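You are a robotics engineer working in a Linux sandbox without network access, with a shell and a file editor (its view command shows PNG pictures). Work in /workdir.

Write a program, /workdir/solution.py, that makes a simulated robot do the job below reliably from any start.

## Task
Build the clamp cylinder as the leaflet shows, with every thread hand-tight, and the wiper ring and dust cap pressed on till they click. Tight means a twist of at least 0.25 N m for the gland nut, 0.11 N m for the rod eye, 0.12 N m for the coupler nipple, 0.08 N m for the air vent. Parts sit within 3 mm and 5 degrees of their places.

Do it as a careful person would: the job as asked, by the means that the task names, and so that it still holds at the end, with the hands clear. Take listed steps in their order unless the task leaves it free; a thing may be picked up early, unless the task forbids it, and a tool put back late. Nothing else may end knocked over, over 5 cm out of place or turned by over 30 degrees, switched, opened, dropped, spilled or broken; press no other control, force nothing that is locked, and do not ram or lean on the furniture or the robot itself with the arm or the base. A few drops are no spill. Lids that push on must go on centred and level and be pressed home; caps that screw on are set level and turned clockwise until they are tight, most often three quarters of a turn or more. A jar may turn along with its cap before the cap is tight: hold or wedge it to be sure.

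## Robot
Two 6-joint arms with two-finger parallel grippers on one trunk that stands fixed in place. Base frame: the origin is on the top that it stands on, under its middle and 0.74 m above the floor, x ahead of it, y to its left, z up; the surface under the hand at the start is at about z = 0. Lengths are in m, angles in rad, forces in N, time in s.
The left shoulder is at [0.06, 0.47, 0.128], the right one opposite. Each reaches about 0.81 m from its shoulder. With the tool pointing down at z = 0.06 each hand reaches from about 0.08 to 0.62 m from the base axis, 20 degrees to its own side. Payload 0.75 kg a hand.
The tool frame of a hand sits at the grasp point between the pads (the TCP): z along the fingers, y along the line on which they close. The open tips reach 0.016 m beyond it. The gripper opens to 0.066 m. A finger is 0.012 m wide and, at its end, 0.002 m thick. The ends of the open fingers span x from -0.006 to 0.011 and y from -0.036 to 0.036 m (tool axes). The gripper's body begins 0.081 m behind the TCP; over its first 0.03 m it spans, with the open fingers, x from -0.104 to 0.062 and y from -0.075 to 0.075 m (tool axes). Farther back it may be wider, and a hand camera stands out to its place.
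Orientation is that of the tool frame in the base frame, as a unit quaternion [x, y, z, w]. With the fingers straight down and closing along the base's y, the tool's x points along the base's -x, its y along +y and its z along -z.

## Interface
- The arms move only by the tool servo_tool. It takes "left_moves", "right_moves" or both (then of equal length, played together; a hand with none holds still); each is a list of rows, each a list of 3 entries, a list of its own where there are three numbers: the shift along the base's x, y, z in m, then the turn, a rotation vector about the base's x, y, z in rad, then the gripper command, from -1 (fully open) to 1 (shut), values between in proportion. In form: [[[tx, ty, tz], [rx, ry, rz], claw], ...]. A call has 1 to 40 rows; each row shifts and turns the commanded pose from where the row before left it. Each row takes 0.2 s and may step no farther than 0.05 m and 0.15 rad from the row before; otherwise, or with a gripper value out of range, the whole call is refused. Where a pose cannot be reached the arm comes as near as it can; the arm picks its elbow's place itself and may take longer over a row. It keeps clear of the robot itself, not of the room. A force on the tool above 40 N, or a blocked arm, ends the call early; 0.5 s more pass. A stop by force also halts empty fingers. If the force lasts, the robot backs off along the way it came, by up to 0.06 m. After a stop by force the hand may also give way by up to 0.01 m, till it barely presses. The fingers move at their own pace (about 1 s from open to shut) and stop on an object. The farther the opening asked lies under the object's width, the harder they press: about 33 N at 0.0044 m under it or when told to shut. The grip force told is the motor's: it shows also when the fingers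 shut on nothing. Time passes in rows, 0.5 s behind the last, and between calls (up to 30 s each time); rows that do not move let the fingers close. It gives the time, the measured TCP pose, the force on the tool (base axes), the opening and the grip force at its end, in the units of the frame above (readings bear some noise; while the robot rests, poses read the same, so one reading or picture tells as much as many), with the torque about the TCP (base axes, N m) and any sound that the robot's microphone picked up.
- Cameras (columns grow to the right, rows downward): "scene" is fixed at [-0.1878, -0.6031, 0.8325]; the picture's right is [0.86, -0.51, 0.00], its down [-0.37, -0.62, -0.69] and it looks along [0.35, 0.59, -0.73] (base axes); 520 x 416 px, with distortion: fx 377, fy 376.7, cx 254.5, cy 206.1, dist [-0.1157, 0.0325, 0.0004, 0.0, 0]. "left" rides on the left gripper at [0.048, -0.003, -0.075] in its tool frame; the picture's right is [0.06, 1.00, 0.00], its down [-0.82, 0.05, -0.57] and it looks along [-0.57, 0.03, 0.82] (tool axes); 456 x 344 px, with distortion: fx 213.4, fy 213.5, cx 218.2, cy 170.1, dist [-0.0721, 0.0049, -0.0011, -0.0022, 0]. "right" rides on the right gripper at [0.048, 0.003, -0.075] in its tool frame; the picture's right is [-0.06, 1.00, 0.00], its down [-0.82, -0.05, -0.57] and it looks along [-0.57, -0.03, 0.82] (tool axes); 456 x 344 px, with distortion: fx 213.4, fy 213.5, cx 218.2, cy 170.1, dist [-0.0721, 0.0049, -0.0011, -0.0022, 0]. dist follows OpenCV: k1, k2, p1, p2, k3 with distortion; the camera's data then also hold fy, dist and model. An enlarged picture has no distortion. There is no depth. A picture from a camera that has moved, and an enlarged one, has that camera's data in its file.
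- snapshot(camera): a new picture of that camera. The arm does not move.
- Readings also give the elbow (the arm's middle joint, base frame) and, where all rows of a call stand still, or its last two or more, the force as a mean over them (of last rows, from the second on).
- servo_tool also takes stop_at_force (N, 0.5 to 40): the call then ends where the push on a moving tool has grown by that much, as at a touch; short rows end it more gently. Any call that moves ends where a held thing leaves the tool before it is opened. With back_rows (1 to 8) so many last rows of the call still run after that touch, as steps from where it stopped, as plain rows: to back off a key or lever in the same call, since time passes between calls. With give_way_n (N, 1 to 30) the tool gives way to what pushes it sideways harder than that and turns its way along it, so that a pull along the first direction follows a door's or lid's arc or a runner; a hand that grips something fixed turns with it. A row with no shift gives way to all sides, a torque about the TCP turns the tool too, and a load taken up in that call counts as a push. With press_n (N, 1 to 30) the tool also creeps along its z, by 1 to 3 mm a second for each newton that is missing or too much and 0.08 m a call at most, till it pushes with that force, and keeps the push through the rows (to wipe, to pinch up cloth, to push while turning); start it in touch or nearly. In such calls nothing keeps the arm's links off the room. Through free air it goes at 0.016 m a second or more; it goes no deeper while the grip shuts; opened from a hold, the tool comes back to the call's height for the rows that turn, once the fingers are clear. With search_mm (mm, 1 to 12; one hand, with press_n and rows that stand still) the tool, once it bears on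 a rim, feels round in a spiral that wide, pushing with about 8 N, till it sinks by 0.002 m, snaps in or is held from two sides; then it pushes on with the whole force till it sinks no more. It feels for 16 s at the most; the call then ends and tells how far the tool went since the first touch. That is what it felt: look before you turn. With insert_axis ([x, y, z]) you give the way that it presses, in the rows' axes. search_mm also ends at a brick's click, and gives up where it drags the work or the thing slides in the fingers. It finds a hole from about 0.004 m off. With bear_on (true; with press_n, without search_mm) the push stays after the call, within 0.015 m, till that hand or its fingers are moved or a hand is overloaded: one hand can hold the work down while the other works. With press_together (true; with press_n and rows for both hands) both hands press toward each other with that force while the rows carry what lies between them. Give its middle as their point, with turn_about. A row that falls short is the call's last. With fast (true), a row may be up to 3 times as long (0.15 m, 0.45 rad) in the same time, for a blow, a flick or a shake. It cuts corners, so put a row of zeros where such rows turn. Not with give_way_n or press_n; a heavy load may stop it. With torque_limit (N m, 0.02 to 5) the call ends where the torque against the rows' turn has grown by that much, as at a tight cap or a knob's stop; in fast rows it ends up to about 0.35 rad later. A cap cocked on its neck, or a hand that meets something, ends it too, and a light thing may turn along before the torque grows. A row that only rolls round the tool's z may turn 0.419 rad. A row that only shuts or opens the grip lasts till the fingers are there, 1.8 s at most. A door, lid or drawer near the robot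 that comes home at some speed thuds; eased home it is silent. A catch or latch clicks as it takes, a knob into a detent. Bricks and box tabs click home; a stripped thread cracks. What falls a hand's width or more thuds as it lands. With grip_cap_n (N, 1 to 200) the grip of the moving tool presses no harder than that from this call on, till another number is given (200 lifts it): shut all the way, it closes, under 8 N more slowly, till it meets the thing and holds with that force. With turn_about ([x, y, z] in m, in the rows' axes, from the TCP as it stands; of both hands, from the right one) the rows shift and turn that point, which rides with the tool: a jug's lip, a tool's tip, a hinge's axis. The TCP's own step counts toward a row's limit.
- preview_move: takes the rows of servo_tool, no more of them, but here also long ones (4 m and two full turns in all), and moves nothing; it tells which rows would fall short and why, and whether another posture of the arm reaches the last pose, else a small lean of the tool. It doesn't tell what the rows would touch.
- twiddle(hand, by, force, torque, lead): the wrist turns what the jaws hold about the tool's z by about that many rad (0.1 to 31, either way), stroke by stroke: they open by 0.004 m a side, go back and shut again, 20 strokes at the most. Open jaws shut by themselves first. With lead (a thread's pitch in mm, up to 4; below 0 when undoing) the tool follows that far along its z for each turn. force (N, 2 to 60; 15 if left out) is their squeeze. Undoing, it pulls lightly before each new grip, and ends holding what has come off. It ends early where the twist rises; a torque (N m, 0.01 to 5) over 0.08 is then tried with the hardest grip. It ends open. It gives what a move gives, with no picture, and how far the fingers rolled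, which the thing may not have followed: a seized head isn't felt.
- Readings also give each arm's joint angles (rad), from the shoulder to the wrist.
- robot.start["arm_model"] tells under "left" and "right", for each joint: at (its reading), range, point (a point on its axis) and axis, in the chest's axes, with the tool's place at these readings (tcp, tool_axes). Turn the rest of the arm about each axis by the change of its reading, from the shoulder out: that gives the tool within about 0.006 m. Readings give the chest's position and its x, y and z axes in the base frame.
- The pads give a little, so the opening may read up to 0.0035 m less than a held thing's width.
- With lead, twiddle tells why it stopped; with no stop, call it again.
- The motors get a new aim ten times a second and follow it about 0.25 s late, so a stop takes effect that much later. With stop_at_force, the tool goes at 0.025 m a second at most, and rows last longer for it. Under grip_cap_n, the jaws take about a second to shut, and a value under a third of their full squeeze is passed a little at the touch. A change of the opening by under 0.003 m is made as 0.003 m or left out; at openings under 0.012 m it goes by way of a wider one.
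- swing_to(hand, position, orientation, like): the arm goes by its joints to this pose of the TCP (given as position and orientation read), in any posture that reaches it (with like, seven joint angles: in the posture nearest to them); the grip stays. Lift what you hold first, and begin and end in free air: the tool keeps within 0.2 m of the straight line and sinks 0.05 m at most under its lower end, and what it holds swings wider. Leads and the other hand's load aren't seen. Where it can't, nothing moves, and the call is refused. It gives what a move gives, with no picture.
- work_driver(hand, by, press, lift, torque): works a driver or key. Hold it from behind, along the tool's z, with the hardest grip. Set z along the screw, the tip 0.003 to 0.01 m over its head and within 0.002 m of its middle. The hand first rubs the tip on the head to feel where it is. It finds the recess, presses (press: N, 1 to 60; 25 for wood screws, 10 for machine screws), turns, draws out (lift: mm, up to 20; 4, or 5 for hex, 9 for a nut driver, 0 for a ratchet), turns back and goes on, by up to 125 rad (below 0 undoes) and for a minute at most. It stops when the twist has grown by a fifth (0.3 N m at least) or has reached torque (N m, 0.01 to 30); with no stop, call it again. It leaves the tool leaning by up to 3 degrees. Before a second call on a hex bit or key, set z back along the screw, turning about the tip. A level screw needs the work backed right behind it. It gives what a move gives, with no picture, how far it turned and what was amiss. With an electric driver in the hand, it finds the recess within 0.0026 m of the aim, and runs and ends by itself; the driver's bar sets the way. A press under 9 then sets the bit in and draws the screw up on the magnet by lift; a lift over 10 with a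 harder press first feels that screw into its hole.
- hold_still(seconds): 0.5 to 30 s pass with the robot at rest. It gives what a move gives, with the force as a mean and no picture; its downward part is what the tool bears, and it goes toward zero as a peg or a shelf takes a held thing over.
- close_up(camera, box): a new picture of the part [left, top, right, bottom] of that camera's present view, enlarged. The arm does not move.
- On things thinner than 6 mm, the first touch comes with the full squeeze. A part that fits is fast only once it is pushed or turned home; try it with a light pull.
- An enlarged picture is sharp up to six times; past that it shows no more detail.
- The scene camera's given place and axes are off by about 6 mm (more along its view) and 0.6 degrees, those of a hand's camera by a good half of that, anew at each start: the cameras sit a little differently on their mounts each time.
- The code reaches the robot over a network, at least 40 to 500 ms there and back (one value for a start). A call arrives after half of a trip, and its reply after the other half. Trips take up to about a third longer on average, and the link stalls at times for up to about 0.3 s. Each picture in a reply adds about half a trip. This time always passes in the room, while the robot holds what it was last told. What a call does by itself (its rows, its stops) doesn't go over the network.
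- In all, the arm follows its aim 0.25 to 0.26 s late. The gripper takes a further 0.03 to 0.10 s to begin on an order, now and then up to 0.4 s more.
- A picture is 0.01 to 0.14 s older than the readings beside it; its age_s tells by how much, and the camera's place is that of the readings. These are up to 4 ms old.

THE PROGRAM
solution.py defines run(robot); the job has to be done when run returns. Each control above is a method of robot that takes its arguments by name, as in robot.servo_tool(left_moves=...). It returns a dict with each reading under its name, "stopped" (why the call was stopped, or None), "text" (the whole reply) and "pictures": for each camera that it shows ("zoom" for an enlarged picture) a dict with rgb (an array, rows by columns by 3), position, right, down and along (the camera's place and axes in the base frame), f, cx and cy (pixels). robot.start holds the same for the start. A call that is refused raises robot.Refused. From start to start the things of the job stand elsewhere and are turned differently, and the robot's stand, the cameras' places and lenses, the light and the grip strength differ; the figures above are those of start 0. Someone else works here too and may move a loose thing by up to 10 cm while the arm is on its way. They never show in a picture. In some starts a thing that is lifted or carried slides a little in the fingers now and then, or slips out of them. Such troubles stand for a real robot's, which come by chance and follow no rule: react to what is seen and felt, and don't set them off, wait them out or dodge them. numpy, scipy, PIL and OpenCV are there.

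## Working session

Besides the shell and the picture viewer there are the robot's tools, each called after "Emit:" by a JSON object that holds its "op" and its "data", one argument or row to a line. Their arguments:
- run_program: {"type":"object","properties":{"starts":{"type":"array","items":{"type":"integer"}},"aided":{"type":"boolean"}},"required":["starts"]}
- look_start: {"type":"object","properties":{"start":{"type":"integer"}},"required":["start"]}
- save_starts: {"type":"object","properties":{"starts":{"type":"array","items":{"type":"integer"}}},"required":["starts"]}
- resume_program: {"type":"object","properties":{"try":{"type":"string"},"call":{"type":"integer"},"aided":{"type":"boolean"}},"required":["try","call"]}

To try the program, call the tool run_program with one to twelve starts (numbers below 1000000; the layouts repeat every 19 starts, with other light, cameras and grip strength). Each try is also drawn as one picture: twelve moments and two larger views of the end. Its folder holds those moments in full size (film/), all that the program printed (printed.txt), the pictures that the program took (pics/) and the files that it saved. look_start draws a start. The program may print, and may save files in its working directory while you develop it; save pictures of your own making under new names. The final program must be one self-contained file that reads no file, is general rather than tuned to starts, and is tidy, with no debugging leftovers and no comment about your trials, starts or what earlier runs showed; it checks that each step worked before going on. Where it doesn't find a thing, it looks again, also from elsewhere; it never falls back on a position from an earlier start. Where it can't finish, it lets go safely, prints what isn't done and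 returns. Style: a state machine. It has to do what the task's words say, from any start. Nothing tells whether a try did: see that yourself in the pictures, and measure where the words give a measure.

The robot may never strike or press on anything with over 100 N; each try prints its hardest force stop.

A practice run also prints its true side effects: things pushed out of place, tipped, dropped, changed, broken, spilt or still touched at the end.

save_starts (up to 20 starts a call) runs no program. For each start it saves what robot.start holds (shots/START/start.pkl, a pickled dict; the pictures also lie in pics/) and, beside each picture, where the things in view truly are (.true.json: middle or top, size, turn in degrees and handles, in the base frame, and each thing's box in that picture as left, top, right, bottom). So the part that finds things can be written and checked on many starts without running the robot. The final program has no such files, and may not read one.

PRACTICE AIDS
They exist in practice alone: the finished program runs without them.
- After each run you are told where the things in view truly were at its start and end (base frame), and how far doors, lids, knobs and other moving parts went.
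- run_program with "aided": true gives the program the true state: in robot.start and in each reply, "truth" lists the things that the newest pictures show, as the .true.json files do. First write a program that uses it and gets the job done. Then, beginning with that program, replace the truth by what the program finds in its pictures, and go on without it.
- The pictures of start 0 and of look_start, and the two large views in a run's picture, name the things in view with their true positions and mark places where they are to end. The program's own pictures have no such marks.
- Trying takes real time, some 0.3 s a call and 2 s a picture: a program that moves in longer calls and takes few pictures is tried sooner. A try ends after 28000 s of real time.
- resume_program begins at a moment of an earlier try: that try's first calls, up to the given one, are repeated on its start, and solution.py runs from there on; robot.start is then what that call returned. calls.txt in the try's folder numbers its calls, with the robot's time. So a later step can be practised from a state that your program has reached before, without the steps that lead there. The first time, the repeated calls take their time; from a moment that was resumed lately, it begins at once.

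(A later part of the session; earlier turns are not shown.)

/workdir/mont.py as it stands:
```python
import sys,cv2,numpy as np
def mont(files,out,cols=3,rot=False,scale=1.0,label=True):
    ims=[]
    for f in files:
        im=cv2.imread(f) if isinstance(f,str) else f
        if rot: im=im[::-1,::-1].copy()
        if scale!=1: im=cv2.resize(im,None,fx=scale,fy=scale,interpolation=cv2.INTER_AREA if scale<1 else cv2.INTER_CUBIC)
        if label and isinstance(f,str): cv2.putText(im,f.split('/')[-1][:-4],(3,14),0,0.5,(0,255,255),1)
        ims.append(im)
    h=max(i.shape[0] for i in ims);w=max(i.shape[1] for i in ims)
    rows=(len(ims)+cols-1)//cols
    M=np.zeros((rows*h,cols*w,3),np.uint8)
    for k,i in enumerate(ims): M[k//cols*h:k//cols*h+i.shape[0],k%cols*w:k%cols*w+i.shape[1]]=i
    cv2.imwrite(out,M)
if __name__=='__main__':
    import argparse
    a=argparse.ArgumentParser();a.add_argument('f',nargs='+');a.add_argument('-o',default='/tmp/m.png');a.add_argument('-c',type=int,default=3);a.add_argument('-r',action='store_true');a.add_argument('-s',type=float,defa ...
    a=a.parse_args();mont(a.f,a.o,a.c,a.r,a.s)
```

```bash
cd /workdir; mkdir -p dev; cat > dev/kin.py <<'E'
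import numpy as np
from scipy.spatial.transform import Rotation as Rot
np.set_printoptions(precision=4,suppress=True,linewidth=200)
J=[0,1,3,4,5,6]
def T_(R,p):
    T=np.eye(4);T[:3,:3]=R;T[:3,3]=p;return T
def rv(v): return Rot.from_rotvec(v).as_matrix()
def logR(R): return Rot.from_matrix(R).as_rotvec()
class Kin:
    def __init__(s,start,side):
        m=start['arm_model'][side]
        s.q0=np.array(m['at'])[J]; s.range=np.array(m['range'])[J]
        c=np.array(start['chest position'])
        s.pt=np.array(m['point'])[J]+c; s.ax=np.array(m['axis'])[J]; s.ax/=np.linalg.norm(s.ax,axis=1)[:,None]
        s.T0=T_(Rot.from_matrix(np.array(m['tool_axes']).T).as_matrix(),np.array(m['tcp'])+c)
    def chain(s,q):
        T=np.eye(4);P=[];A=[]
        for i in range(6):
            P.append(T[:3,:3]@s.pt[i]+T[:3,3]);A.append(T[:3,:3]@s.ax[i])
            R=rv(s.ax[i]*(q[i]-s.q0[i]));T=T@T_(R,s.pt[i]-R@s.pt[i])
        return T@s.T0,np.array(P),np.array(A)
    def fk(s,q): return s.chain(q)[0]
    def jac(s,q):
        T,P,A=s.chain(q)
        return T,np.vstack([np.cross(A,T[:3,3]-P).T,A.T])
    def ik(s,G,q):
        q=q.copy()
        for i in range(60):
            T,Jm=s.jac(q);e=np.r_[G[:3,3]-T[:3,3],logR(G[:3,:3]@T[:3,:3].T)]
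            if np.abs(e).max()<1e-6:break
            d=np.linalg.solve(Jm.T@Jm+1e-6*np.eye(6),Jm.T@e);q+=d*min(1,0.3/np.abs(d).max())
        return q
def pose(r,side): return T_(Rot.from_quat(r[side+'_orientation']).as_matrix(),r[side+'_position'])
def joints(r,side): return np.array(r[side+'_joint angles'])[J]
E
python3 -c "
import sys;sys.path.insert(0,'dev')
from kin import *
import pickle
for s in range(6):
  d=pickle.load(open(f'shots/{s}/start.pkl','rb'))
  for side in ('left','right'):
    k=Kin(d,side)
    T,P,A=k.chain(np.zeros(6))
    print(s,side,'pts',P.round(4).tolist(),'tcp',T[:3,3]); 
    if s<1: print(A,T)
    T=pose(d,side); c=d['pictures'][side]
    print('   cam in tool',T[:3,:3].T@(c['position']-T[:3,3]),T[:3,:3].T@c['right'],T[:3,:3].T@c['along'],c['f'],c['cx'],c['cy'],c['dist'])
"
```

```text
0 left pts [[0.06, 0.47, 0.08], [0.06, 0.47, 0.128], [0.1195, 0.47, 0.428], [0.1195, 0.47, 0.628], [0.1195, 0.47, 0.728], [0.1195, 0.47, 0.8327]] tcp [0.1194 0.47   0.9277]
[[ 0.      0.     -1.    ]
 [ 0.0001  1.      0.    ]
 [ 0.0001  1.     -0.    ]
 [ 0.     -0.     -1.    ]
 [ 0.      1.      0.    ]
 [ 0.      0.0001 -1.    ]] [[ 1.      0.0009 -0.0009  0.1194]
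 [-0.0009  1.     -0.0001  0.47  ]
 [ 0.0009  0.0001  1.      0.9277]
 [ 0.      0.      0.      1.    ]]
   cam in tool [ 0.0488 -0.0025 -0.0745] [ 0.0586  0.9983 -0.0013] [-0.5733  0.0345  0.8186] 213.4 218.2 170.1 [-0.0721  0.0049 -0.0011 -0.0022  0.    ]
0 right pts [[0.06, -0.47, 0.08], [0.06, -0.47, 0.128], [0.1195, -0.47, 0.4281], [0.1196, -0.47, 0.628], [0.1196, -0.47, 0.7281], [0.1197, -0.47, 0.8328]] tcp [ 0.1196 -0.47    0.9277]
[[ 0.      0.      1.    ]
 [-0.      1.      0.    ]
 [-0.      1.      0.    ]
 [ 0.0001 -0.      1.    ]
 [-0.0001  1.     -0.    ]
 [-0.      0.0001  1.    ]] [[ 1.     -0.0009 -0.0008  0.1196]
 [ 0.0009  1.      0.     -0.47  ]
 [ 0.0008 -0.      1.      0.9277]
 [ 0.      0.      0.      1.    ]]
   cam in tool [ 0.0469  0.0028 -0.0749] [-0.0605  0.9981 -0.0008] [-0.5739 -0.0342  0.8181] 213.4 218.2 170.1 [-0.0721  0.0049 -0.0011 -0.0022  0.    ]
1 left pts [[0.0601, 0.4699, 0.08], [0.0601, 0.4699, 0.128], [0.1197, 0.4699, 0.4281], [0.1197, 0.47, 0.628], [0.1197, 0.4699, 0.728], [0.1197, 0.4699, 0.8327]] tcp [0.1196 0.4699 0.9277]
   cam in tool [ 0.0488 -0.0027 -0.0742] [0.0607 0.9981 0.0002] [-0.5732  0.0348  0.8187] 213.4 218.2 170.1 [-0.0721  0.0049 -0.0011 -0.0022  0.    ]
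1 right pts [[0.0601, -0.4701, 0.08], [0.0601, -0.4701, 0.128], [0.1197, -0.4701, 0.4281], [0.1197, -0.4701, 0.6281], [0.1197, -0.4701, 0.728], [0.1197, -0.4701, 0.8328]] tcp [ 0.1196 -0.4701  0.9278]
   cam in tool [ 0.0471  0.0027 -0.0747] [-0.0599  0.9983 -0.    ] [-0.5737 -0.0345  0.8183] 213.4 218.2 170.1 [-0.0721  0.0049 -0.0011 -0.0022  0.    ]
2 left pts [[0.0601, 0.4701, 0.0799], [0.0601, 0.4701, 0.1279], [0.1196, 0.4701, 0.4279], [0.1197, 0.47, 0.628], [0.1196, 0.4701, 0.728], [0.1195, 0.4701, 0.8328]] tcp [0.1195 0.4701 0.9277]
   cam in tool [ 0.0487 -0.0022 -0.0744] [0.0586 0.9983 0.0015] [-0.574   0.0325  0.8182] 213.4 218.2 170.1 [-0.0721  0.0049 -0.0011 -0.0022  0.    ]
2 right pts [[0.0601, -0.4699, 0.0799], [0.0601, -0.4699, 0.1279], [0.1196, -0.4699, 0.428], [0.1196, -0.4699, 0.628], [0.1197, -0.47, 0.728], [0.1197, -0.4699, 0.8327]] tcp [ 0.1196 -0.4699  0.9277]
   cam in tool [ 0.0469  0.0025 -0.0747] [-0.061   0.9982 -0.0017] [-0.5737 -0.0338  0.8183] 213.4 218.2 170.1 [-0.0721  0.0049 -0.0011 -0.0022  0.    ]
3 left pts [[0.0601, 0.47, 0.08], [0.0601, 0.47, 0.128], [0.1196, 0.47, 0.4281], [0.1197, 0.47, 0.6281], [0.1197, 0.47, 0.7281], [0.1196, 0.47, 0.8328]] tcp [0.1196 0.47   0.9278]
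   cam in tool [ 0.0491 -0.0025 -0.0741] [0.0614 0.9982 0.0006] [-0.5751  0.0349  0.8173] 213.4 218.2 170.1 [-0.0721  0.0049 -0.0011 -0.0022  0.    ]
3 right pts [[0.0601, -0.47, 0.08], [0.0601, -0.47, 0.128], [0.1196, -0.47, 0.4281], [0.1197, -0.47, 0.628], [0.1197, -0.47, 0.728], [0.1197, -0.4701, 0.8327]] tcp [ 0.1196 -0.4701  0.9277]
   cam in tool [ 0.0475  0.0026 -0.0745] [-0.0576  0.9983 -0.0011] [-0.5749 -0.0324  0.8176] 213.4 218.2 170.1 [-0.0721  0.0049 -0.0011 -0.0022  0.    ]
4 left pts [[0.06, 0.47, 0.08], [0.06, 0.47, 0.128], [0.1196, 0.47, 0.4281], [0.1196, 0.47, 0.6281], [0.1196, 0.47, 0.7281], [0.1196, 0.47, 0.8328]] tcp [0.1195 0.4701 0.9278]
   cam in tool [ 0.0487 -0.0025 -0.0743] [0.0597 0.9981 0.0018] [-0.5742  0.0328  0.818 ] 213.4 218.2 170.1 [-0.0721  0.0049 -0.0011 -0.0022  0.    ]
4 right pts [[0.06, -0.47, 0.08], [0.06, -0.47, 0.128], [0.1195, -0.47, 0.428], [0.1195, -0.47, 0.6281], [0.1195, -0.47, 0.728], [0.1194, -0.4699, 0.8327]] tcp [ 0.1193 -0.4699  0.9277]
   cam in tool [ 0.0469  0.0026 -0.0749] [-0.0605  0.9981  0.0003] [-0.5744 -0.035   0.8179] 213.4 218.2 170.1 [-0.0721  0.0049 -0.0011 -0.0022  0.    ]
5 left pts [[0.06, 0.47, 0.08], [0.06, 0.47, 0.128], [0.1196, 0.47, 0.4281], [0.1196, 0.47, 0.628], [0.1196, 0.4701, 0.728], [0.1196, 0.47, 0.8327]] tcp [0.1195 0.47   0.9278]
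   cam in tool [ 0.0492 -0.0024 -0.0742] [0.0593 0.9983 0.0009] [-0.5754  0.0334  0.8172] 213.4 218.2 170.1 [-0.0721  0.0049 -0.0011 -0.0022  0.    ]
5 right pts [[0.06, -0.47, 0.08], [0.06, -0.47, 0.128], [0.1196, -0.47, 0.428], [0.1195, -0.47, 0.628], [0.1195, -0.47, 0.7281], [0.1195, -0.47, 0.8329]] tcp [ 0.1194 -0.47    0.9278]
   cam in tool [ 0.0468  0.0026 -0.0745] [-0.0596  0.9982 -0.0017] [-0.5748 -0.0329  0.8175] 213.4 218.2 170.1 [-0.0721  0.0049 -0.0011 -0.0022  0.    ]
```

```bash
cd /workdir; cat > dev/xlib.py <<'E'
import sys,pickle,time
from kin import *
def down(yaw=0,tilt=0,roll=0):
    """tool down; yaw = direction camera looks (tool -x); tilt>0 swings fingers toward that direction"""
    return rv([0,0,yaw])@rv([0,-tilt,0])@rv([roll,0,0])@np.diag([-1.,1,-1])
class X:
    def __init__(s,robot,start=None):
        s.r=robot; s.last=robot.start
        st=start or robot.start
        if 'arm_model' not in st: st=pickle.load(open('/workdir/shots/0/start.pkl','rb'))
        s.kin={a:Kin(st,a) for a in('left','right')}
        s.cmd={a:pose(s.last,a) for a in s.kin}
        s.claw={a:(-1 if s.last[a+'_finger_gap']>0.06 else 1) for a in s.kin}
        s.log=[]
    def rows(s,a,G,v=0.03,w=0.12):
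        C=s.cmd[a];d=G[:3,3]-C[:3,3];r=logR(G[:3,:3]@C[:3,:3].T)
        n=max(1,int(np.ceil(max(np.linalg.norm(d)/v,np.linalg.norm(r)/w))))
        return [[list(d/n),list(r/n),s.claw[a]]]*n
    def go(s,a,G,v=0.03,w=0.12,still=1,**k):
        rows=s.rows(a,G,v,w)+[[[0,0,0],[0,0,0],s.claw[a]]]*still
        for i in range(0,len(rows),40): s.last=s.r.servo_tool(**{a+'_moves':rows[i:i+40]},**k)
        s.cmd[a]=G.copy()
        if s.last['stopped']: print('STOP',s.last['stopped'])
        s.rec('go',a); return s.last
    def rec(s,kind,a,pic=None,**k):
        s.log.append(dict(kind=kind,side=a,cmd=s.cmd[a].copy() if a in s.cmd else None,r={k:v for k,v in s.last.items() if k not in('pictures','text')},pic=pic,**k))
    def snap(s,a,**k):
        r=s.r.snapshot(camera=a);p=r['pictures'][a];s.rec('snap',a,p,**k);return p
    def zoom(s,a,box,**k):
        r=s.r.close_up(camera=a,box=[int(b) for b in box]);p=r['pictures']['zoom'];s.rec('zoom',a,p,**k);return p
    def save(s): pickle.dump(s.log,open('log.pkl','wb'))
E
cat > solution.py <<'E'
import sys; sys.path.insert(0,'/workdir/dev')
from xlib import *
def run(robot):
    x=X(robot); rng=np.random.default_rng(0)
    x.go('left',T_(down(0),[0.3,0.45,0.3]))
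    a='right'
    tgt=np.array([0.19,0.06,0.03])
    k=x.kin[a]; q=joints(x.last,a); n=0
    while n<36:
        yaw=rng.uniform(-0.3,2.6);tilt=rng.uniform(0,0.9) if n%3 else 0;roll=rng.uniform(-0.3,0.3) if n%3 else 0
        R=down(yaw,tilt,roll)
        ang=np.radians(rng.uniform(12,25)); dirc=R@np.array([-np.sin(ang),rng.uniform(-.15,.15),np.cos(ang)])
        c=tgt-dirc*rng.uniform(0.24,0.4); p=c-R@[0.048,0,-0.075]
        if p[2]<0.19 or np.hypot(p[0],p[1])<0.17 or p[0]<0.1 or p[0]>0.3: continue
        G=T_(R,p);q2=k.ik(G,q)
        if np.abs(k.fk(q2)-G).max()>1e-4 or (q2<k.range[:,0]+.1).any() or (q2>k.range[:,1]-.1).any() or q2[4]<0.3 or q2[2]<0.25: continue
        q=q2;x.go(a,G,still=2);x.snap(a);n+=1
        print(n,p,np.degrees([yaw,tilt,roll]),q,joints(x.last,a)-q)
    x.save()
E
```

```text
(no output)
```

Emit:
{"op": "run_program", "data": {
  "starts": [0]
}}

```text
start 0: the program ran to its end; ended at 92 s after 73 calls; force stops 0; side effects: none; picture: runs/006_start0/film.png
truly, at the start (base frame, m): cylinder body middle [0.146, 0.085, 0.056], turned 169.0 degrees; piston rod middle [0.275, 0.22, 0.08], turned 23.0 degrees; stop tube middle [0.133, 0.175, 0.015], turned 11.0 degrees; return spring middle [0.21, 0.484, 0.027], turned 54.0 degrees; guide bush middle [0.249, 0.354, 0.011], turned -60.0 degrees; coupler nipple middle [0.317, -0.318, 0.011], turned 7.0 degrees; air vent middle [0.004, -0.335, 0.009], turned -106.0 degrees; dust cap middle [0.288, -0.42, 0.011], turned 97.0 degrees; gland nut middle [0.314, -0.064, 0.02], turned 106.0 degrees; wiper ring middle [0.204, -0.043, 0.006], turned 122.0 degrees; rod eye middle [0.039, -0.128, 0.011], turned -89.0 degrees; leaflet middle [0.489, 0.137, 0.133],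 turned -97.0 degrees; fitting holder middle [0.1, -0.225, 0.01], turned -90.0 degrees
truly, at the end (base frame, m): cylinder body middle [0.146, 0.085, 0.056], turned 169.0 degrees; piston rod middle [0.275, 0.22, 0.08], turned 23.0 degrees; stop tube middle [0.133, 0.175, 0.015], turned 11.0 degrees; return spring middle [0.21, 0.484, 0.027], turned 54.0 degrees; guide bush middle [0.249, 0.354, 0.011], turned -60.0 degrees; rod seal middle [-0.016, 0.342, 0.004], turned 60.0 degrees; coupler nipple middle [0.317, -0.318, 0.011], turned 7.0 degrees; air vent middle [0.004, -0.335, 0.009], turned -106.0 degrees; dust cap middle [0.288, -0.42, 0.011], turned 97.0 degrees; gland nut middle [0.314, -0.064, 0.02], turned 106.0 degrees; wiper ring middle [0.204, -0.043, 0.006], turned 122.0 degrees; rod eye middle [0.039, -0.128, 0.011], turned -89.0 degrees; leaflet middle [0.489, 0.137, 0.133], turned -97.0 degrees; fitting holder middle [0.1, -0.225, 0.01], turned -90.0 degrees
0024  0.0239]
21 [ 0.1552 -0.1564  0.2535] [73.4917 31.5761  3.809 ] [ 1.2137 -0.4465  2.0206  0.1198  1.0255 -0.1222] [-0.0127 -0.0005 -0.0086  0.0252  0.0145  0.0312]
22 [0.1872 0.0011 0.2609] [139.2831   0.       0.    ] [ 1.3073  0.5541  0.6457 -0.0008  1.9422 -1.1247] [-0.0173  0.0269 -0.0457  0.0288  0.0508  0.0587]
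23 [ 0.1356 -0.1029  0.2448] [67.2301 30.6496  7.6448] [ 1.3434 -0.2896  1.9181  0.0555  0.9665  0.1139] [-0.0244 -0.0004 -0.0031  0.0335  0.0095  0.0201]
24 [ 0.2609 -0.0335  0.2482] [90.9411 13.6489 12.4541] [ 1.0118  0.3788  1.0144  0.3122  1.6645 -0.5598] [-0.0138  0.0012  0.0046  0.0198  0.0145  0.0538]
25 [0.21   0.0124 0.1963] [105.0907   0.       0.    ] [ 1.2694  0.5545  0.868  -0.0005  1.7197 -0.5656] [-0.0184  0.0105 -0.013   0.0265  0.0243  0.0486]
26 [0.1793 0.0214 0.2205] [140.6836   1.5744 -14.916 ] [ 1.3711  0.3486  1.143  -0.0991  1.4078 -1.0771] [-0.0201  0.0374 -0.036   0.0261  0.0442  0.0391]
27 [ 0.2421 -0.016   0.199 ] [102.1493  20.548   -0.0341] [ 1.099   0.2555  1.3725  0.2356  1.2399 -0.7305] [-0.015   0.0235 -0.0125  0.0244  0.0241  0.0325]
28 [ 0.2088 -0.0048  0.2511] [76.1233  0.      0.    ] [ 1.2611  0.5338  0.7154 -0.0001  1.8932 -0.0683] [-0.0181 -0.0048  0.0106  0.0231  0.0008  0.0443]
29 [ 0.282  -0.0786  0.2092] [146.9204  21.4226 -10.909 ] [ 0.8872  0.1873  1.4496  0.3946  1.3589 -1.6972] [-0.0112  0.0327 -0.0356  0.0104  0.0511  0.0562]
30 [ 0.2647 -0.0747  0.2754] [123.708   13.3108  -8.6877] [ 1.0298  0.1445  1.2546  0.1412  1.5051 -1.1047] [-0.0258  0.0305 -0.0066  0.0298  0.0269  0.0317]
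31 [0.1905 0.0028 0.1987] [104.8214   0.       0.    ] [ 1.3015  0.4846  0.977  -0.0005  1.6807 -0.5287] [-0.0165 -0.0046  0.014   0.0215  0.0083  0.0397]
32 [ 0.1889 -0.0664  0.271 ] [111.5257  10.1515  -7.0238] [ 1.2534  0.0845  1.3383  0.0172  1.5051 -0.6821] [-0.0174  0.0185 -0.0133  0.0268  0.0189  0.0381]
33 [0.1888 0.0124 0.2425] [41.5776  0.6141 14.7791] [1.2219 0.4215 0.954  0.2219 1.6311 0.5225] [-0.0039 -0.0065  0.016   0.0011 -0.0031  0.0425]
34 [0.1725 0.0149 0.2474] [101.8807   0.       0.    ] [ 1.343   0.5879  0.6343 -0.0004  1.9201 -0.436 ] [-0.02    0.0091 -0.0113  0.0264  0.0189  0.056 ]
35 [ 0.2007 -0.0057  0.2817] [108.9248   3.8875  -4.1429] [ 1.2849  0.4615  0.7328 -0.0212  1.8508 -0.6213] [-0.0159  0.0445 -0.0488  0.0242  0.0342  0.0493]
36 [0.2657 0.0141 0.2177] [110.3184  16.8444  12.258 ] [ 1.0345  0.6434  0.6844  0.3697  1.7855 -0.8388] [-0.0165  0.0216 -0.0264  0.0213  0.0385  0.0658]
```

```bash
cd /workdir; cat > /tmp/a.py <<'E'
import sys; sys.path.insert(0,'/workdir/dev')
from xlib import *
L=pickle.load(open('runs/006_start0/log.pkl','rb'))
k=Kin(pickle.load(open('shots/0/start.pkl','rb')),'right')
np.set_printoptions(precision=1)
qp=None
for e in L:
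    if e['kind']!='snap':continue
    T=pose(e['r'],'right');q=joints(e['r'],'right');F=k.fk(q);C=e['cmd']
    qc=k.ik(C,q)
    p=e['pic']
    print('fk-read',(F[:3,3]-T[:3,3])*1e3,np.degrees(logR(F[:3,:3]@T[:3,:3].T)),'read-cmd',(T[:3,3]-C[:3,3])*1e3,np.degrees(logR(T[:3,:3]@C[:3,:3].T)),'dq',(q-qc)*1e3, np.sign(qc-qp) if qp is not None else '', T[:3,:3].T@(p['position']-T[:3,3])*1e3)
    qp=qc
E
python3 /tmp/a.py; python3 mont.py $(ls runs/006_start0/pics/*right.png | sed -n '2,13p') -c 4 -o /tmp/a.png
```

```text
fk-read [-0.  -0.   0.5] [0.1 0.  0.2] read-cmd [ 6.5 -2.4 -0.3] [-0.9  1.8 -4. ] dq [ -23.7  108.  -207.7   28.7  125.6   59.9]  [ 47.2   2.3 -74.9]
fk-read [ 0.  -0.1  0.3] [ 0. -0. -0.] read-cmd [ 4.5 -0.1 -8.2] [-2.1  2.2 -2.9] dq [-16.2  36.4 -29.8  22.6  31.1  49. ] [-1. -1.  1.  1. -1.  1.] [ 47.1   2.7 -74.8]
fk-read [-0.6  0.2  0.4] [ 0.  0. -0.] read-cmd [ 0.7 -2.9 -3.3] [-2.4  2.6 -2.9] dq [ -9.5  30.9 -40.9  22.7  50.7  67.8] [-1.  1. -1.  1. -1. -1.] [ 47.    2.7 -74.9]
fk-read [-0.1 -0.4  0. ] [-0.1  0.  -0. ] read-cmd [ 2.7 -3.4 -2.9] [-1.3  1.8 -3. ] dq [-16.   24.4 -35.4  26.7  41.8  45.8] [ 1.  1. -1. -1.  1.  1.] [ 47.2   2.6 -75. ]
fk-read [ 0.2 -0.3 -0.5] [-0.   0.1 -0.1] read-cmd [ 1.8 -0.7 -2.1] [-1.5  3.3 -2.3] dq [-16.   26.4 -22.6  17.9  41.1  45. ] [-1. -1.  1.  1. -1. -1.] [ 47.    2.5 -74.7]
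fk-read [-0.  -0.5 -0.5] [-0.2  0.  -0. ] read-cmd [ 4.8 -1.7  1.3] [-0.   2.9 -2.3] dq [-31.9   9.3  -9.8  31.   24.5  22.3] [ 1. -1.  1. -1. -1.  1.] [ 47.1   2.6 -74.9]
fk-read [-0.6 -0.2 -0. ] [-0.   0.1 -0. ] read-cmd [ 2.7 -4.8 -0.2] [-0.1  0.8 -3. ] dq [-13.1 -13.6  22.1  13.9  -2.9  41.3] [ 1.  1. -1. -1.  1.  1.] [ 47.    2.6 -74.6]
fk-read [ 0.  -0.1  0.2] [ 0.1 -0.   0. ] read-cmd [ 1.3 -0.3 -4. ] [-1.1  2.  -3.1] dq [-12.2  19.  -15.5  20.   24.   44. ] [-1. -1.  1.  1. -1. -1.] [ 47.1   2.4 -74.7]
fk-read [0.3 0.  0. ] [ 0.1 -0.   0. ] read-cmd [ 3.9 -3.2 -1.5] [-1.2  2.6 -3.2] dq [-20.6  21.1 -32.9  25.8  45.   43.5] [ 1.  1. -1. -1.  1. -1.] [ 47.    2.7 -75. ]
fk-read [ 0.1 -0.   0.3] [ 0.2  0.  -0. ] read-cmd [ 3.5 -1.7 -1. ] [-0.4  0.8 -3.1] dq [-12.9  14.5 -25.7  15.9  18.8  48.8] [ 1.  1. -1.  1.  1.  1.] [ 47.3   2.5 -74.8]
fk-read [-0.3 -0.2 -0.1] [-0.1 -0.   0.1] read-cmd [ 1.1 -3.4 -0.5] [-0.9  2.6 -2.8] dq [-17.5   4.1  -4.2  20.5  27.1  36.9] [-1. -1.  1.  1. -1. -1.] [ 46.9   2.5 -74.6]
fk-read [ 0.1 -0.   0. ] [ 0.1 -0.1  0. ] read-cmd [-0.9 -5.2 -1.2] [-0.2  2.5 -2.5] dq [-16.  -11.   17.   23.8   6.8  34.1] [-1.  1. -1. -1.  1.  1.] [ 47.    2.6 -74.8]
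fk-read [ 0.  -0.6  0.2] [-0.1  0.  -0. ] read-cmd [ 2.  -4.1 -1.8] [-0.2  0.2 -3.3] dq [ -6.8 -22.6  45.5   2.6 -18.1  51.5] [ 1.  1. -1. -1.  1.  1.] [ 47.2   2.5 -74.9]
fk-read [-0.  -0.3  0.2] [0.1 0.  0. ] read-cmd [ 1.4 -1.3 -4.1] [-0.7  2.4 -2.6] dq [-17.6  11.   -5.2  29.7  16.3  25.4] [-1. -1.  1. -1. -1. -1.] [ 47.1   2.8 -75.3]
fk-read [ 0.1 -0.4 -0.1] [ 0. -0. -0.] read-cmd [ 3.4 -1.9  2.7] [ 0.6  2.4 -2. ] dq [-30.   -8.3  -7.   42.2   3.8  -0.4] [ 1. -1.  1. -1. -1.  1.] [ 46.8   2.6 -74.9]
fk-read [-0.1  0.   0.1] [ 0.   0.  -0.1] read-cmd [-1.3 -4.2 -2.8] [-0.4  1.2 -3.4] dq [ -6.8 -29.5  64.8  19.1 -23.7  59.9] [-1.  1. -1.  1.  1. -1.] [ 46.9   2.4 -74.7]
fk-read [-0.6  0.2 -0.1] [-0.1  0.  -0. ] read-cmd [ 1.6 -2.6 -6.7] [-1.   2.5 -2.7] dq [-13.3  13.2   0.7  23.2  15.4  35.7] [-1. -1.  1.  1. -1. -1.] [ 46.8   2.7 -74.8]
fk-read [ 0.2 -0.2 -0.1] [-0.   0.  -0.1] read-cmd [ 3.4 -2.7  0.2] [-0.2  2.6 -2.5] dq [-28.1   0.2  -1.1  33.7  16.9  16.8] [ 1. -1.  1.  1. -1.  1.] [ 47.    2.5 -74.9]
fk-read [ 0.2 -0.4  0.2] [-0.  -0.  -0.1] read-cmd [ 3.5 -5.8 -1.7] [-0.7  1.7 -3.8] dq [-20.6  -9.1  21.2  26.5   7.6  53.6] [ 1.  1. -1. -1.  1. -1.] [ 47.1   2.7 -75. ]
fk-read [ 0.3  0.1 -0.2] [ 0.1 -0.1 -0. ] read-cmd [ 4.  -2.8 -4.2] [-0.5  2.1 -2.6] dq [-20.8   4.6   7.4  23.2   2.4  23.9] [-1. -1.  1.  1. -1.  1.] [ 47.    2.8 -74.5]
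fk-read [-0.2 -0.   0.5] [ 0.   0.  -0.1] read-cmd [-0.4 -0.6  2.2] [ 0.3  2.4 -2.1] dq [-12.7  -0.5  -8.6  25.2  14.5  31.2] [-1. -1.  1.  1. -1. -1.] [ 46.9   2.7 -75. ]
fk-read [ 0.1 -0.   0.4] [ 0.1  0.  -0. ] read-cmd [ 2.3 -3.2 -0.7] [-1.5  1.9 -3.7] dq [-17.3  26.9 -45.7  28.8  50.8  58.7] [ 1.  1. -1. -1.  1. -1.] [ 46.7   2.6 -75.1]
fk-read [-0.1 -0.3  0.6] [ 0.1 -0.  -0. ] read-cmd [ 3.3 -1.3  0.3] [ 0.1  2.6 -2.4] dq [-24.4  -0.4  -3.1  33.5   9.5  20.1] [ 1. -1.  1.  1. -1.  1.] [ 46.9   2.6 -74.9]
fk-read [-0.2 -0.2  0.9] [ 0.  -0.1 -0.1] read-cmd [ 1.2 -3.7 -1.9] [-1.1  2.3 -3.2] dq [-13.8   1.2   4.6  19.8  14.5  53.8] [-1.  1. -1.  1.  1. -1.] [ 47.    2.7 -75.1]
fk-read [0.  0.1 0.2] [ 0.1 -0.1  0. ] read-cmd [ 3.2 -3.3 -1.5] [-0.9  1.8 -3.6] dq [-18.4  10.5 -13.   26.5  24.3  48.6] [ 1.  1. -1. -1.  1. -1.] [ 47.1   2.5 -74.7]
fk-read [ 0.6 -0.3 -0.1] [-0. -0. -0.] read-cmd [ 4.5 -0.3 -8.9] [-1.9  2.5 -3.4] dq [-20.1  37.4 -36.   26.1  44.2  39.1] [ 1. -1.  1. -1. -1. -1.] [ 47.3   2.5 -74.9]
fk-read [ 0.1 -0.6 -0.1] [-0.  0.  0.] read-cmd [ 2.2 -0.3 -7. ] [-1.2  2.8 -2.4] dq [-15.   23.5 -12.5  24.4  24.1  32.5] [-1. -1.  1.  1. -1.  1.] [ 47.1   2.5 -74.7]
fk-read [-0.3 -0.2 -0.1] [-0.1 -0.1  0.1] read-cmd [ 4.  -3.  -0.5] [ 0.1  1.4 -3.2] dq [-18.1  -4.8  10.6  23.1   0.8  44.3] [ 1.  1. -1. -1.  1.  1.] [ 47.2   2.6 -74.5]
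fk-read [0.3 0.  0.3] [ 0.  -0.   0.1] read-cmd [ 1.9 -1.1 -3.5] [-2.2  3.2 -2.6] dq [-11.2  32.7 -35.6  10.4  51.1  56.2] [-1. -1.  1.  1. -1. -1.] [ 46.9   2.4 -74.9]
fk-read [-0.4  0.1 -0.4] [-0.1  0.   0. ] read-cmd [  5.5  -2.4 -11.1] [-1.5  3.4 -2.7] dq [-25.8  30.5  -6.6  29.8  26.9  31.7] [ 1. -1. -1. -1.  1.  1.] [ 47.    2.5 -75. ]
fk-read [0.  0.1 0.3] [ 0.  -0.1  0. ] read-cmd [ 2.5 -5.2 -2.1] [-0.7  1.5 -3.1] dq [-16.5  -4.6  14.   21.5   8.3  39.7] [ 1.  1. -1. -1.  1.  1.] [ 47.    2.6 -75.1]
fk-read [-0.1  0.1 -0.2] [-0.1  0.  -0. ] read-cmd [ 2.4  0.2 -3.7] [-0.7  2.3 -2.9] dq [-17.4  18.5 -13.3  26.8  18.9  38.1] [-1. -1.  1.  1. -1. -1.] [ 46.6   2.5 -75. ]
fk-read [-0.3  0.4 -0.2] [0.  0.1 0. ] read-cmd [ 1.2 -3.  -1.5] [-0.7  0.6 -2.7] dq [-3.9 -6.5 16.   1.1 -3.1 42.5] [-1.  1. -1.  1.  1.  1.] [ 47.    2.5 -74.5]
fk-read [ 0.2 -0.1  0. ] [-0.1 -0.1 -0.1] read-cmd [ 4.3 -2.6 -1.3] [-0.6  1.7 -3.8] dq [-20.    9.1 -11.3  26.4  18.9  56. ] [ 1.  1. -1. -1.  1. -1.] [ 47.1   2.5 -74.8]
fk-read [-0.3  0.2  0.5] [ 0.1 -0.1  0. ] read-cmd [ 4.5  2.9 -8.4] [-1.3  2.  -3.3] dq [-15.9  44.5 -48.8  24.2  34.2  49.3] [-1. -1.  1. -1. -1. -1.] [ 46.9   2.4 -74.7]
fk-read [-0.3 -0.4  0.1] [-0.1  0.  -0. ] read-cmd [ 3.9 -4.  -2.4] [-2.1  2.4 -3.3] dq [-16.5  21.6 -26.4  21.3  38.5  65.8] [-1.  1. -1.  1. -1. -1.] [ 47.4   2.6 -74.7]
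```

View /tmp/a.png

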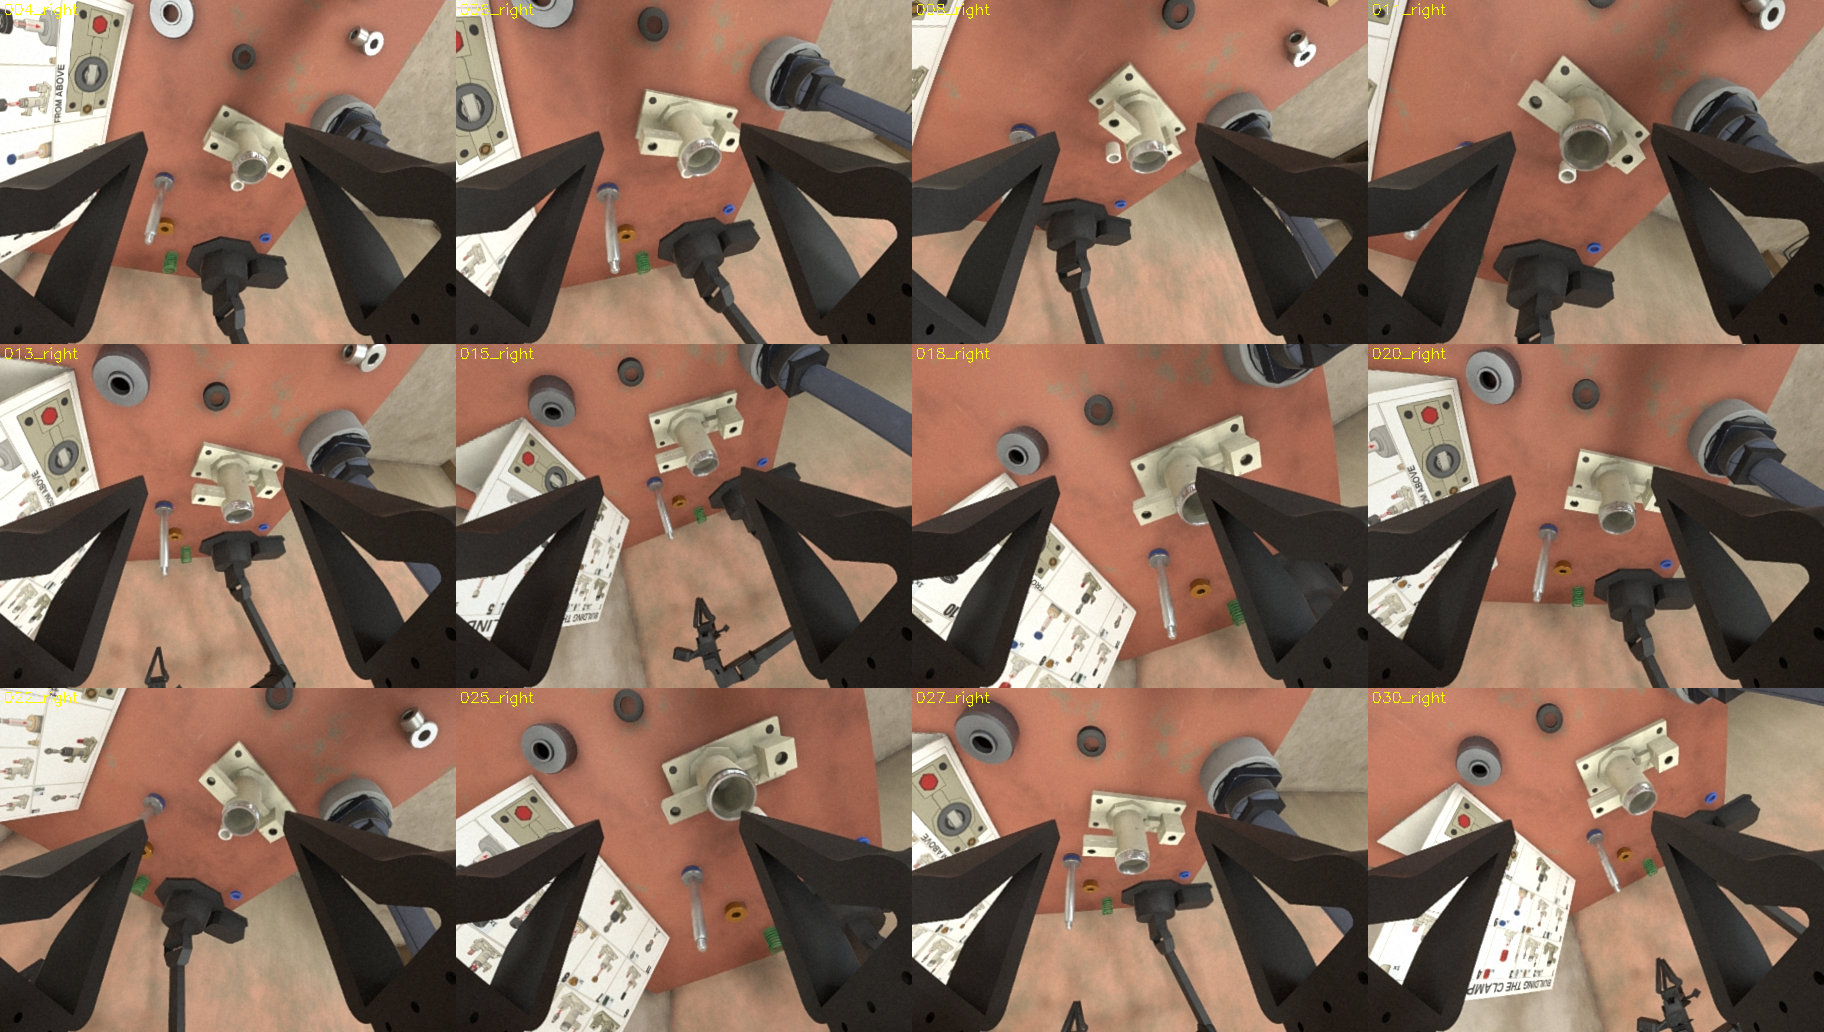

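```bash
cd /workdir; cat > dev/vis.py <<'E'
import cv2, json
from kin import *
from scipy.optimize import least_squares
from scipy.ndimage import map_coordinates
def inv(T): return T_(T[:3,:3].T,-T[:3,:3].T@T[:3,3])
def ap(T,P): return P@T[:3,:3].T+T[:3,3]
def expT(x): return T_(rv(x[3:]),x[:3])
class View:
    def __init__(s,p):
        im=np.asarray(p['rgb']); s.f=p['f']; s.c=np.array([p['cx'],p['cy']],float)
        if 'dist' in p:
            K=np.array([[p['f'],0,p['cx']],[0,p['fy'],p['cy']],[0,0,1]]);K2=K.copy();K2[1,1]=p['f']
            m=cv2.initUndistortRectifyMap(K,np.array(p['dist'],float),None,K2,im.shape[1::-1],cv2.CV_32FC1)
            im=cv2.remap(im,*m,cv2.INTER_CUBIC,borderMode=cv2.BORDER_REPLICATE)
        s.rgb=im; s.T=T_(Rot.from_matrix(np.array([p['right'],p['down'],p['along']]).T).as_matrix(),p['position'])
        s.g=cv2.GaussianBlur(np.sqrt(im.astype(np.float32)/255),(0,0),0.8)
        s.h,s.w=im.shape[:2]; s.mask=None
    def px(s,Pc): return Pc[...,:2]/Pc[...,2:]*s.f+s.c
    def proj(s,P): return s.px(ap(inv(s.T),np.asarray(P,float)))
    def back(s,uv,z):
        uv=np.asarray(uv,float);d=np.concatenate([(uv-s.c)/s.f,np.ones(uv.shape[:-1]+(1,))],-1)@s.T[:3,:3].T
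        return s.T[:3,3]+d*((z-s.T[2,3])/d[...,2:])
def loadpic(f):
    p=json.load(open(f[:-4]+'.json'));p['rgb']=cv2.imread(f)[:,:,::-1].copy();return p
class Lathe:
    """outer: [(r,z)..] rising; bore: [(r,z)..] rising"""
    def __init__(s,outer,bore=(),at=(0,0),n=36):
        s.o=np.array(outer,float)*1e-3;s.b=np.array(bore,float).reshape(-1,2)*1e-3;s.at=np.array([*at,0.])*1e-3;s.n=n
    def inside(s,P):
        r=np.hypot(P[...,0]-s.at[0],P[...,1]-s.at[1]);z=P[...,2]
        return r<np.interp(z,s.o[:,1],s.o[:,0],-1,-1)-1e-4 if len(s.o) else np.zeros(r.shape,bool)
    def hollow(s,P):
        if not len(s.b): return np.zeros(P.shape[:-1],bool)
        r=np.hypot(P[...,0]-s.at[0],P[...,1]-s.at[1])
        return r<np.interp(P[...,2],s.b[:,1],s.b[:,0],-1,-1)+1e-4
    def edges(s,eye):
        a=np.arange(s.n)*2*np.pi/s.n;u=np.c_[np.cos(a),np.sin(a),0*a];t=np.c_[-u[:,1],u[:,0],0*a]
        P=[];D=[]
        for r,z in np.vstack([s.o.reshape(-1,2),s.b]): P.append(s.at+r*u+[0,0,z]);D.append(t)
        e=eye-s.at;d=np.hypot(e[0],e[1]);b=np.arctan2(e[1],e[0])
        for (r0,z0),(r1,z1) in zip(s.o[:-1],s.o[1:]):
            m=int(round((z1-z0)/0.003+0.13))
            if m<1: continue
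            c=np.clip((r0+(r1-r0)/(z1-z0)*(e[2]-z0))/d,-1,1);k=(np.arange(m)[:,None]+.5)/m
            for sg in(-1,1):
                w=np.array([np.cos(b+sg*np.arccos(c)),np.sin(b+sg*np.arccos(c)),0]);A=s.at+r0*w+[0,0,z0];B=s.at+r1*w+[0,0,z1]
                P.append(A+k*(B-A));D.append(np.tile((B-A)/np.linalg.norm(B-A),(m,1)))
        return np.vstack(P),np.vstack(D)
class Prism:
    def __init__(s,poly,z0,z1,m=8,mv=3):
        s.p=np.array(poly,float)*1e-3;s.z=(z0*1e-3,z1*1e-3);s.m=m;s.mv=mv
        e=np.roll(s.p,-1,0)-s.p;s.N=np.c_[e[:,1],-e[:,0]]/np.linalg.norm(e,axis=1)[:,None];s.d=(s.N*s.p).sum(1)
    def inside(s,P): return ((P[...,:2]@s.N.T-s.d).max(-1)<-1e-4)&(P[...,2]>s.z[0]-1e-4)&(P[...,2]<s.z[1]-1e-4)
    def hollow(s,P): return np.zeros(P.shape[:-1],bool)
    def edges(s,eye):
        P=[];D=[]
        for a,b in zip(s.p,np.roll(s.p,-1,0)):
            for A,B,m in((np.r_[a,s.z[0]],np.r_[b,s.z[0]],s.m),(np.r_[a,s.z[1]],np.r_[b,s.z[1]],s.m),(np.r_[a,s.z[0]],np.r_[a,s.z[1]],s.mv)):
                P.append(A+(np.arange(m)[:,None]+.5)/m*(B-A));D.append(np.tile((B-A)/np.linalg.norm(B-A),(m,1)))
        return np.vstack(P),np.vstack(D)
def box(x0,x1,hy,z0,z1,**k): return Prism([(x0,-hy),(x1,-hy),(x1,hy),(x0,hy)],z0,z1,**k)
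def ngon(n,af,z0,z1,ph=0,**k):
    a=ph+(np.arange(n)+.5)*2*np.pi/n;return Prism(np.c_[np.cos(a),np.sin(a)]*af/2/np.cos(np.pi/n),z0,z1,**k)
STEPS=np.r_[np.arange(0.0006,0.004,0.0006),np.arange(0.004,0.13,0.0015)]
def edges(shape,eye):
    E=[p.edges(eye) for p in shape];return np.vstack([e[0] for e in E]),np.vstack([e[1] for e in E])
def visible(shape,P,eye):
    d=eye-P;d/=np.linalg.norm(d,axis=1)[:,None];Q=P[:,None]+d[:,None]*STEPS[:,None]
    ins=np.zeros(Q.shape[:2],bool);hol=ins.copy()
    for p in shape: ins|=p.inside(Q);hol|=p.hollow(Q)
    return ~(ins&~hol).any(1)
def samples(v,shape,M):
    """M: object in camera"""
    eye=inv(M)[:3,3];P,D=edges(shape,eye);Pc=ap(M,P)
    uv=v.px(Pc);t=v.px(ap(M,P+D*1e-4))-uv;n=np.c_[-t[:,1],t[:,0]]/(np.linalg.norm(t,axis=1)[:,None]+1e-12)
    ok=(Pc[:,2]>0.02)&(uv[:,0]>4)&(uv[:,1]>4)&(uv[:,0]<v.w-5)&(uv[:,1]<v.h-5)
    if v.mask is not None: ok[ok]&=~v.mask[uv[ok,1].astype(int),uv[ok,0].astype(int)]
    ok[ok]=visible(shape,P[ok],eye)
    return np.nonzero(ok)[0],P[ok],uv[ok],n[ok]
def search(v,uv,n,reach):
    """best edge along each normal: offset, strength"""
    m=int(np.ceil(reach*2))+3;k=np.arange(-m,m+1)*0.5
    t=np.c_[n[:,1],-n[:,0]];prof=0
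    for o in(-1.5,0,1.5):
        Q=(uv[:,None]+n[:,None]*k[:,None]+t[:,None]*o).astype(np.float32)
        prof=prof+cv2.remap(v.g,Q[...,0],Q[...,1],cv2.INTER_LINEAR,borderMode=cv2.BORDER_REPLICATE)/3
    g=np.linalg.norm(prof[:,2:]-prof[:,:-2],axis=2);k=k[1:-1]
    pk=(g[:,1:-1]>=g[:,2:])&(g[:,1:-1]>g[:,:-2])
    sc=pk*np.minimum(g[:,1:-1],0.06)*np.exp(-0.5*(k[1:-1]/(0.6*reach))**2)
    i=sc.argmax(1)+1;r=np.arange(len(g));a,b,c=g[r,i-1],g[r,i],g[r,i+1]
    off=k[i]+0.25*(a-c)/np.minimum(a-2*b+c,-1e-9)
    w=np.clip((b-0.008)/0.03,0,1)*(sc.max(1)>0)
    return np.where(w>0,off,0),w
def draw(v,items,sc=2,im=None):
    if im is None: im=cv2.resize(v.rgb[:,:,::-1].copy(),None,fx=sc,fy=sc,interpolation=cv2.INTER_CUBIC)
    for shape,M in items:
        for u in samples(v,shape,M)[2]: cv2.circle(im,tuple(np.round(((u+.5)*sc-.5)*16).astype(int)),14,(0,255,0),-1,cv2.LINE_AA,4)
    return im
def place(x,y,yaw=0,z=0): return T_(rv([0,0,yaw]),[x,y,z])
E
cat > /tmp/a.py <<'E'
import sys; sys.path.insert(0,'/workdir/dev')
from vis import *
v=View(loadpic('runs/003_start1/pics/008_zoom.png'))
cv2.imwrite('/tmp/a.png',cv2.resize(v.rgb[:,:,::-1],None,fx=2.5,fy=2.5,interpolation=cv2.INTER_CUBIC))
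E
python3 /tmp/a.py
```

```text
(no output)
```

View /tmp/a.png

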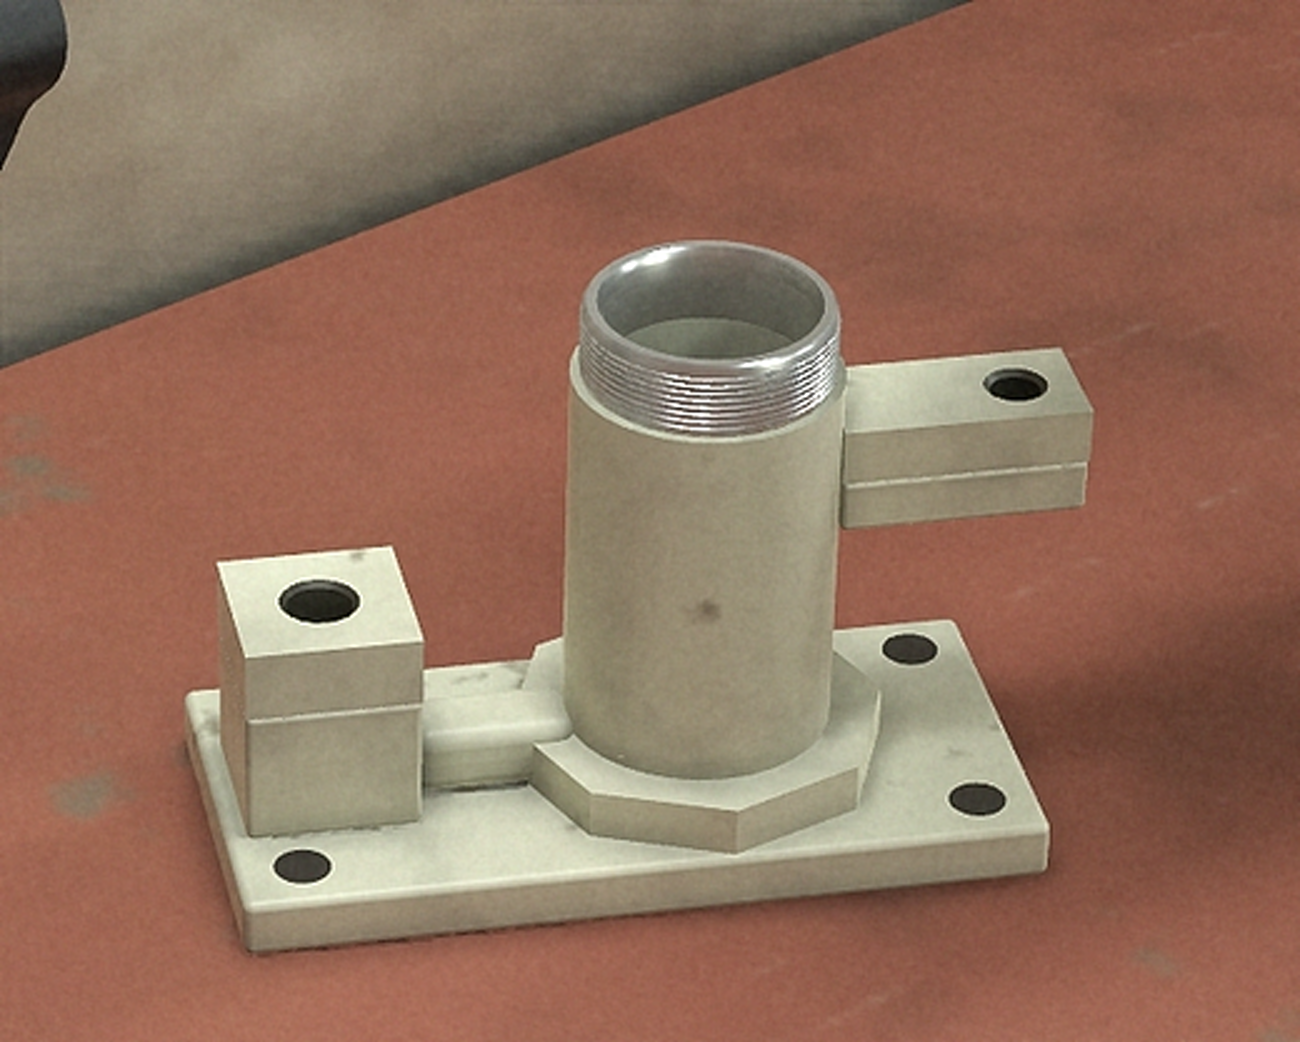

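```bash
cd /workdir; cat > /tmp/a.py <<'E'
import sys; sys.path.insert(0,'/workdir/dev')
from vis import *
v=View(loadpic('runs/003_start1/pics/008_zoom.png'))
names='px0 px1 pt hx0 hx1 hy bx bh bz ax0 axh ah az az0 cr cz'.split()
g=dict(px0=-55,px1=95,pt=12,hx0=-44,hx1=84,hy=27,bx=73,bh=17,bz=50,ax0=-72,axh=-60,ah=13,az=88,az0=68,cr=37,cz=20)
# body +x = block (picture left). near side is +y (x left => y toward the viewer)
def pts(g):
    G=type('G',(),g)
    return np.array([
    ([G.px1,38,0],(246,952)),([G.px0,38,0],(1050,871)),([G.px0,38,G.pt],(1053,823)),([G.px0,-38,G.pt],(956,617)),([G.px1,-38,G.pt],(184,690)),([G.px1,38,G.pt],(243,903)),
    ([G.hx1,G.hy,G.pt],(303,866)),([G.hx0,G.hy,G.pt],(977,799)),([G.hx0,-G.hy,G.pt],(910,649)),
    ([G.bx,0,G.bz],(320,601)),([G.bx+G.bh,-G.bh,G.bz],(217,562)),([G.bx-G.bh,-G.bh,G.bz],(391,546)),([G.bx-G.bh,G.bh,G.bz],(425,642)),([G.bx+G.bh,G.bh,G.bz],(244,658)),([G.bx+G.bh,G.bh,G.pt],(248,836)),([G.bx-G.bh,G.bh,G.pt],(421,822)),
    ([G.axh,0,G.az],(1016,384)),([G.ax0,-G.ah,G.az],(1061,348)),([G.ax0,G.ah,G.az],(1094,409)),([G.ax0,G.ah,G.az0],(1085,504)),
    ([0,0,112],(711,303)),([0,G.cr,G.cz],(736,811)),([0,G.cr,G.pt],(736,853)),([G.cr*np.sin(np.pi/5),G.cr*np.cos(np.pi/5),G.cz],(590,795)),([-G.cr*np.sin(np.pi/5),G.cr*np.cos(np.pi/5),G.cz],(860,766))],dtype=object)
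def res(x):
    g=dict(zip(names,x[6:]));A=pts(g)
    P=np.array(A[:,0].tolist(),float)/1e3;uv=(np.array(A[:,1].tolist(),float)+.5)/2.5-.5
    M=place(0.425,-0.159,np.radians(62))@expT(x[:6])
    return np.r_[(v.proj(ap(M,P))-uv).ravel(),x[3:5]*200,(g['px1']-g['ax0']-167)*3]
r=least_squares(res,np.r_[np.zeros(6),[g[n] for n in names]],x_scale='jac')
print(r.x[:6],dict(zip(names,r.x[6:].round(1).tolist())),np.abs(r.fun).max())
E
python3 /tmp/a.py
```

```text
[ 0.0021  0.0019  0.0008  0.005  -0.0034  0.0093] {'px0': -63.6, 'px1': 93.9, 'pt': 12.1, 'hx0': -51.3, 'hx1': 81.1, 'hy': 27.7, 'bx': 73.2, 'bh': 17.1, 'bz': 53.1, 'ax0': -73.3, 'axh': -61.5, 'ah': 11.8, 'az': 87.9, 'az0': 66.9, 'cr': 42.5, 'cz': 25.9} 5.396627692625827
```

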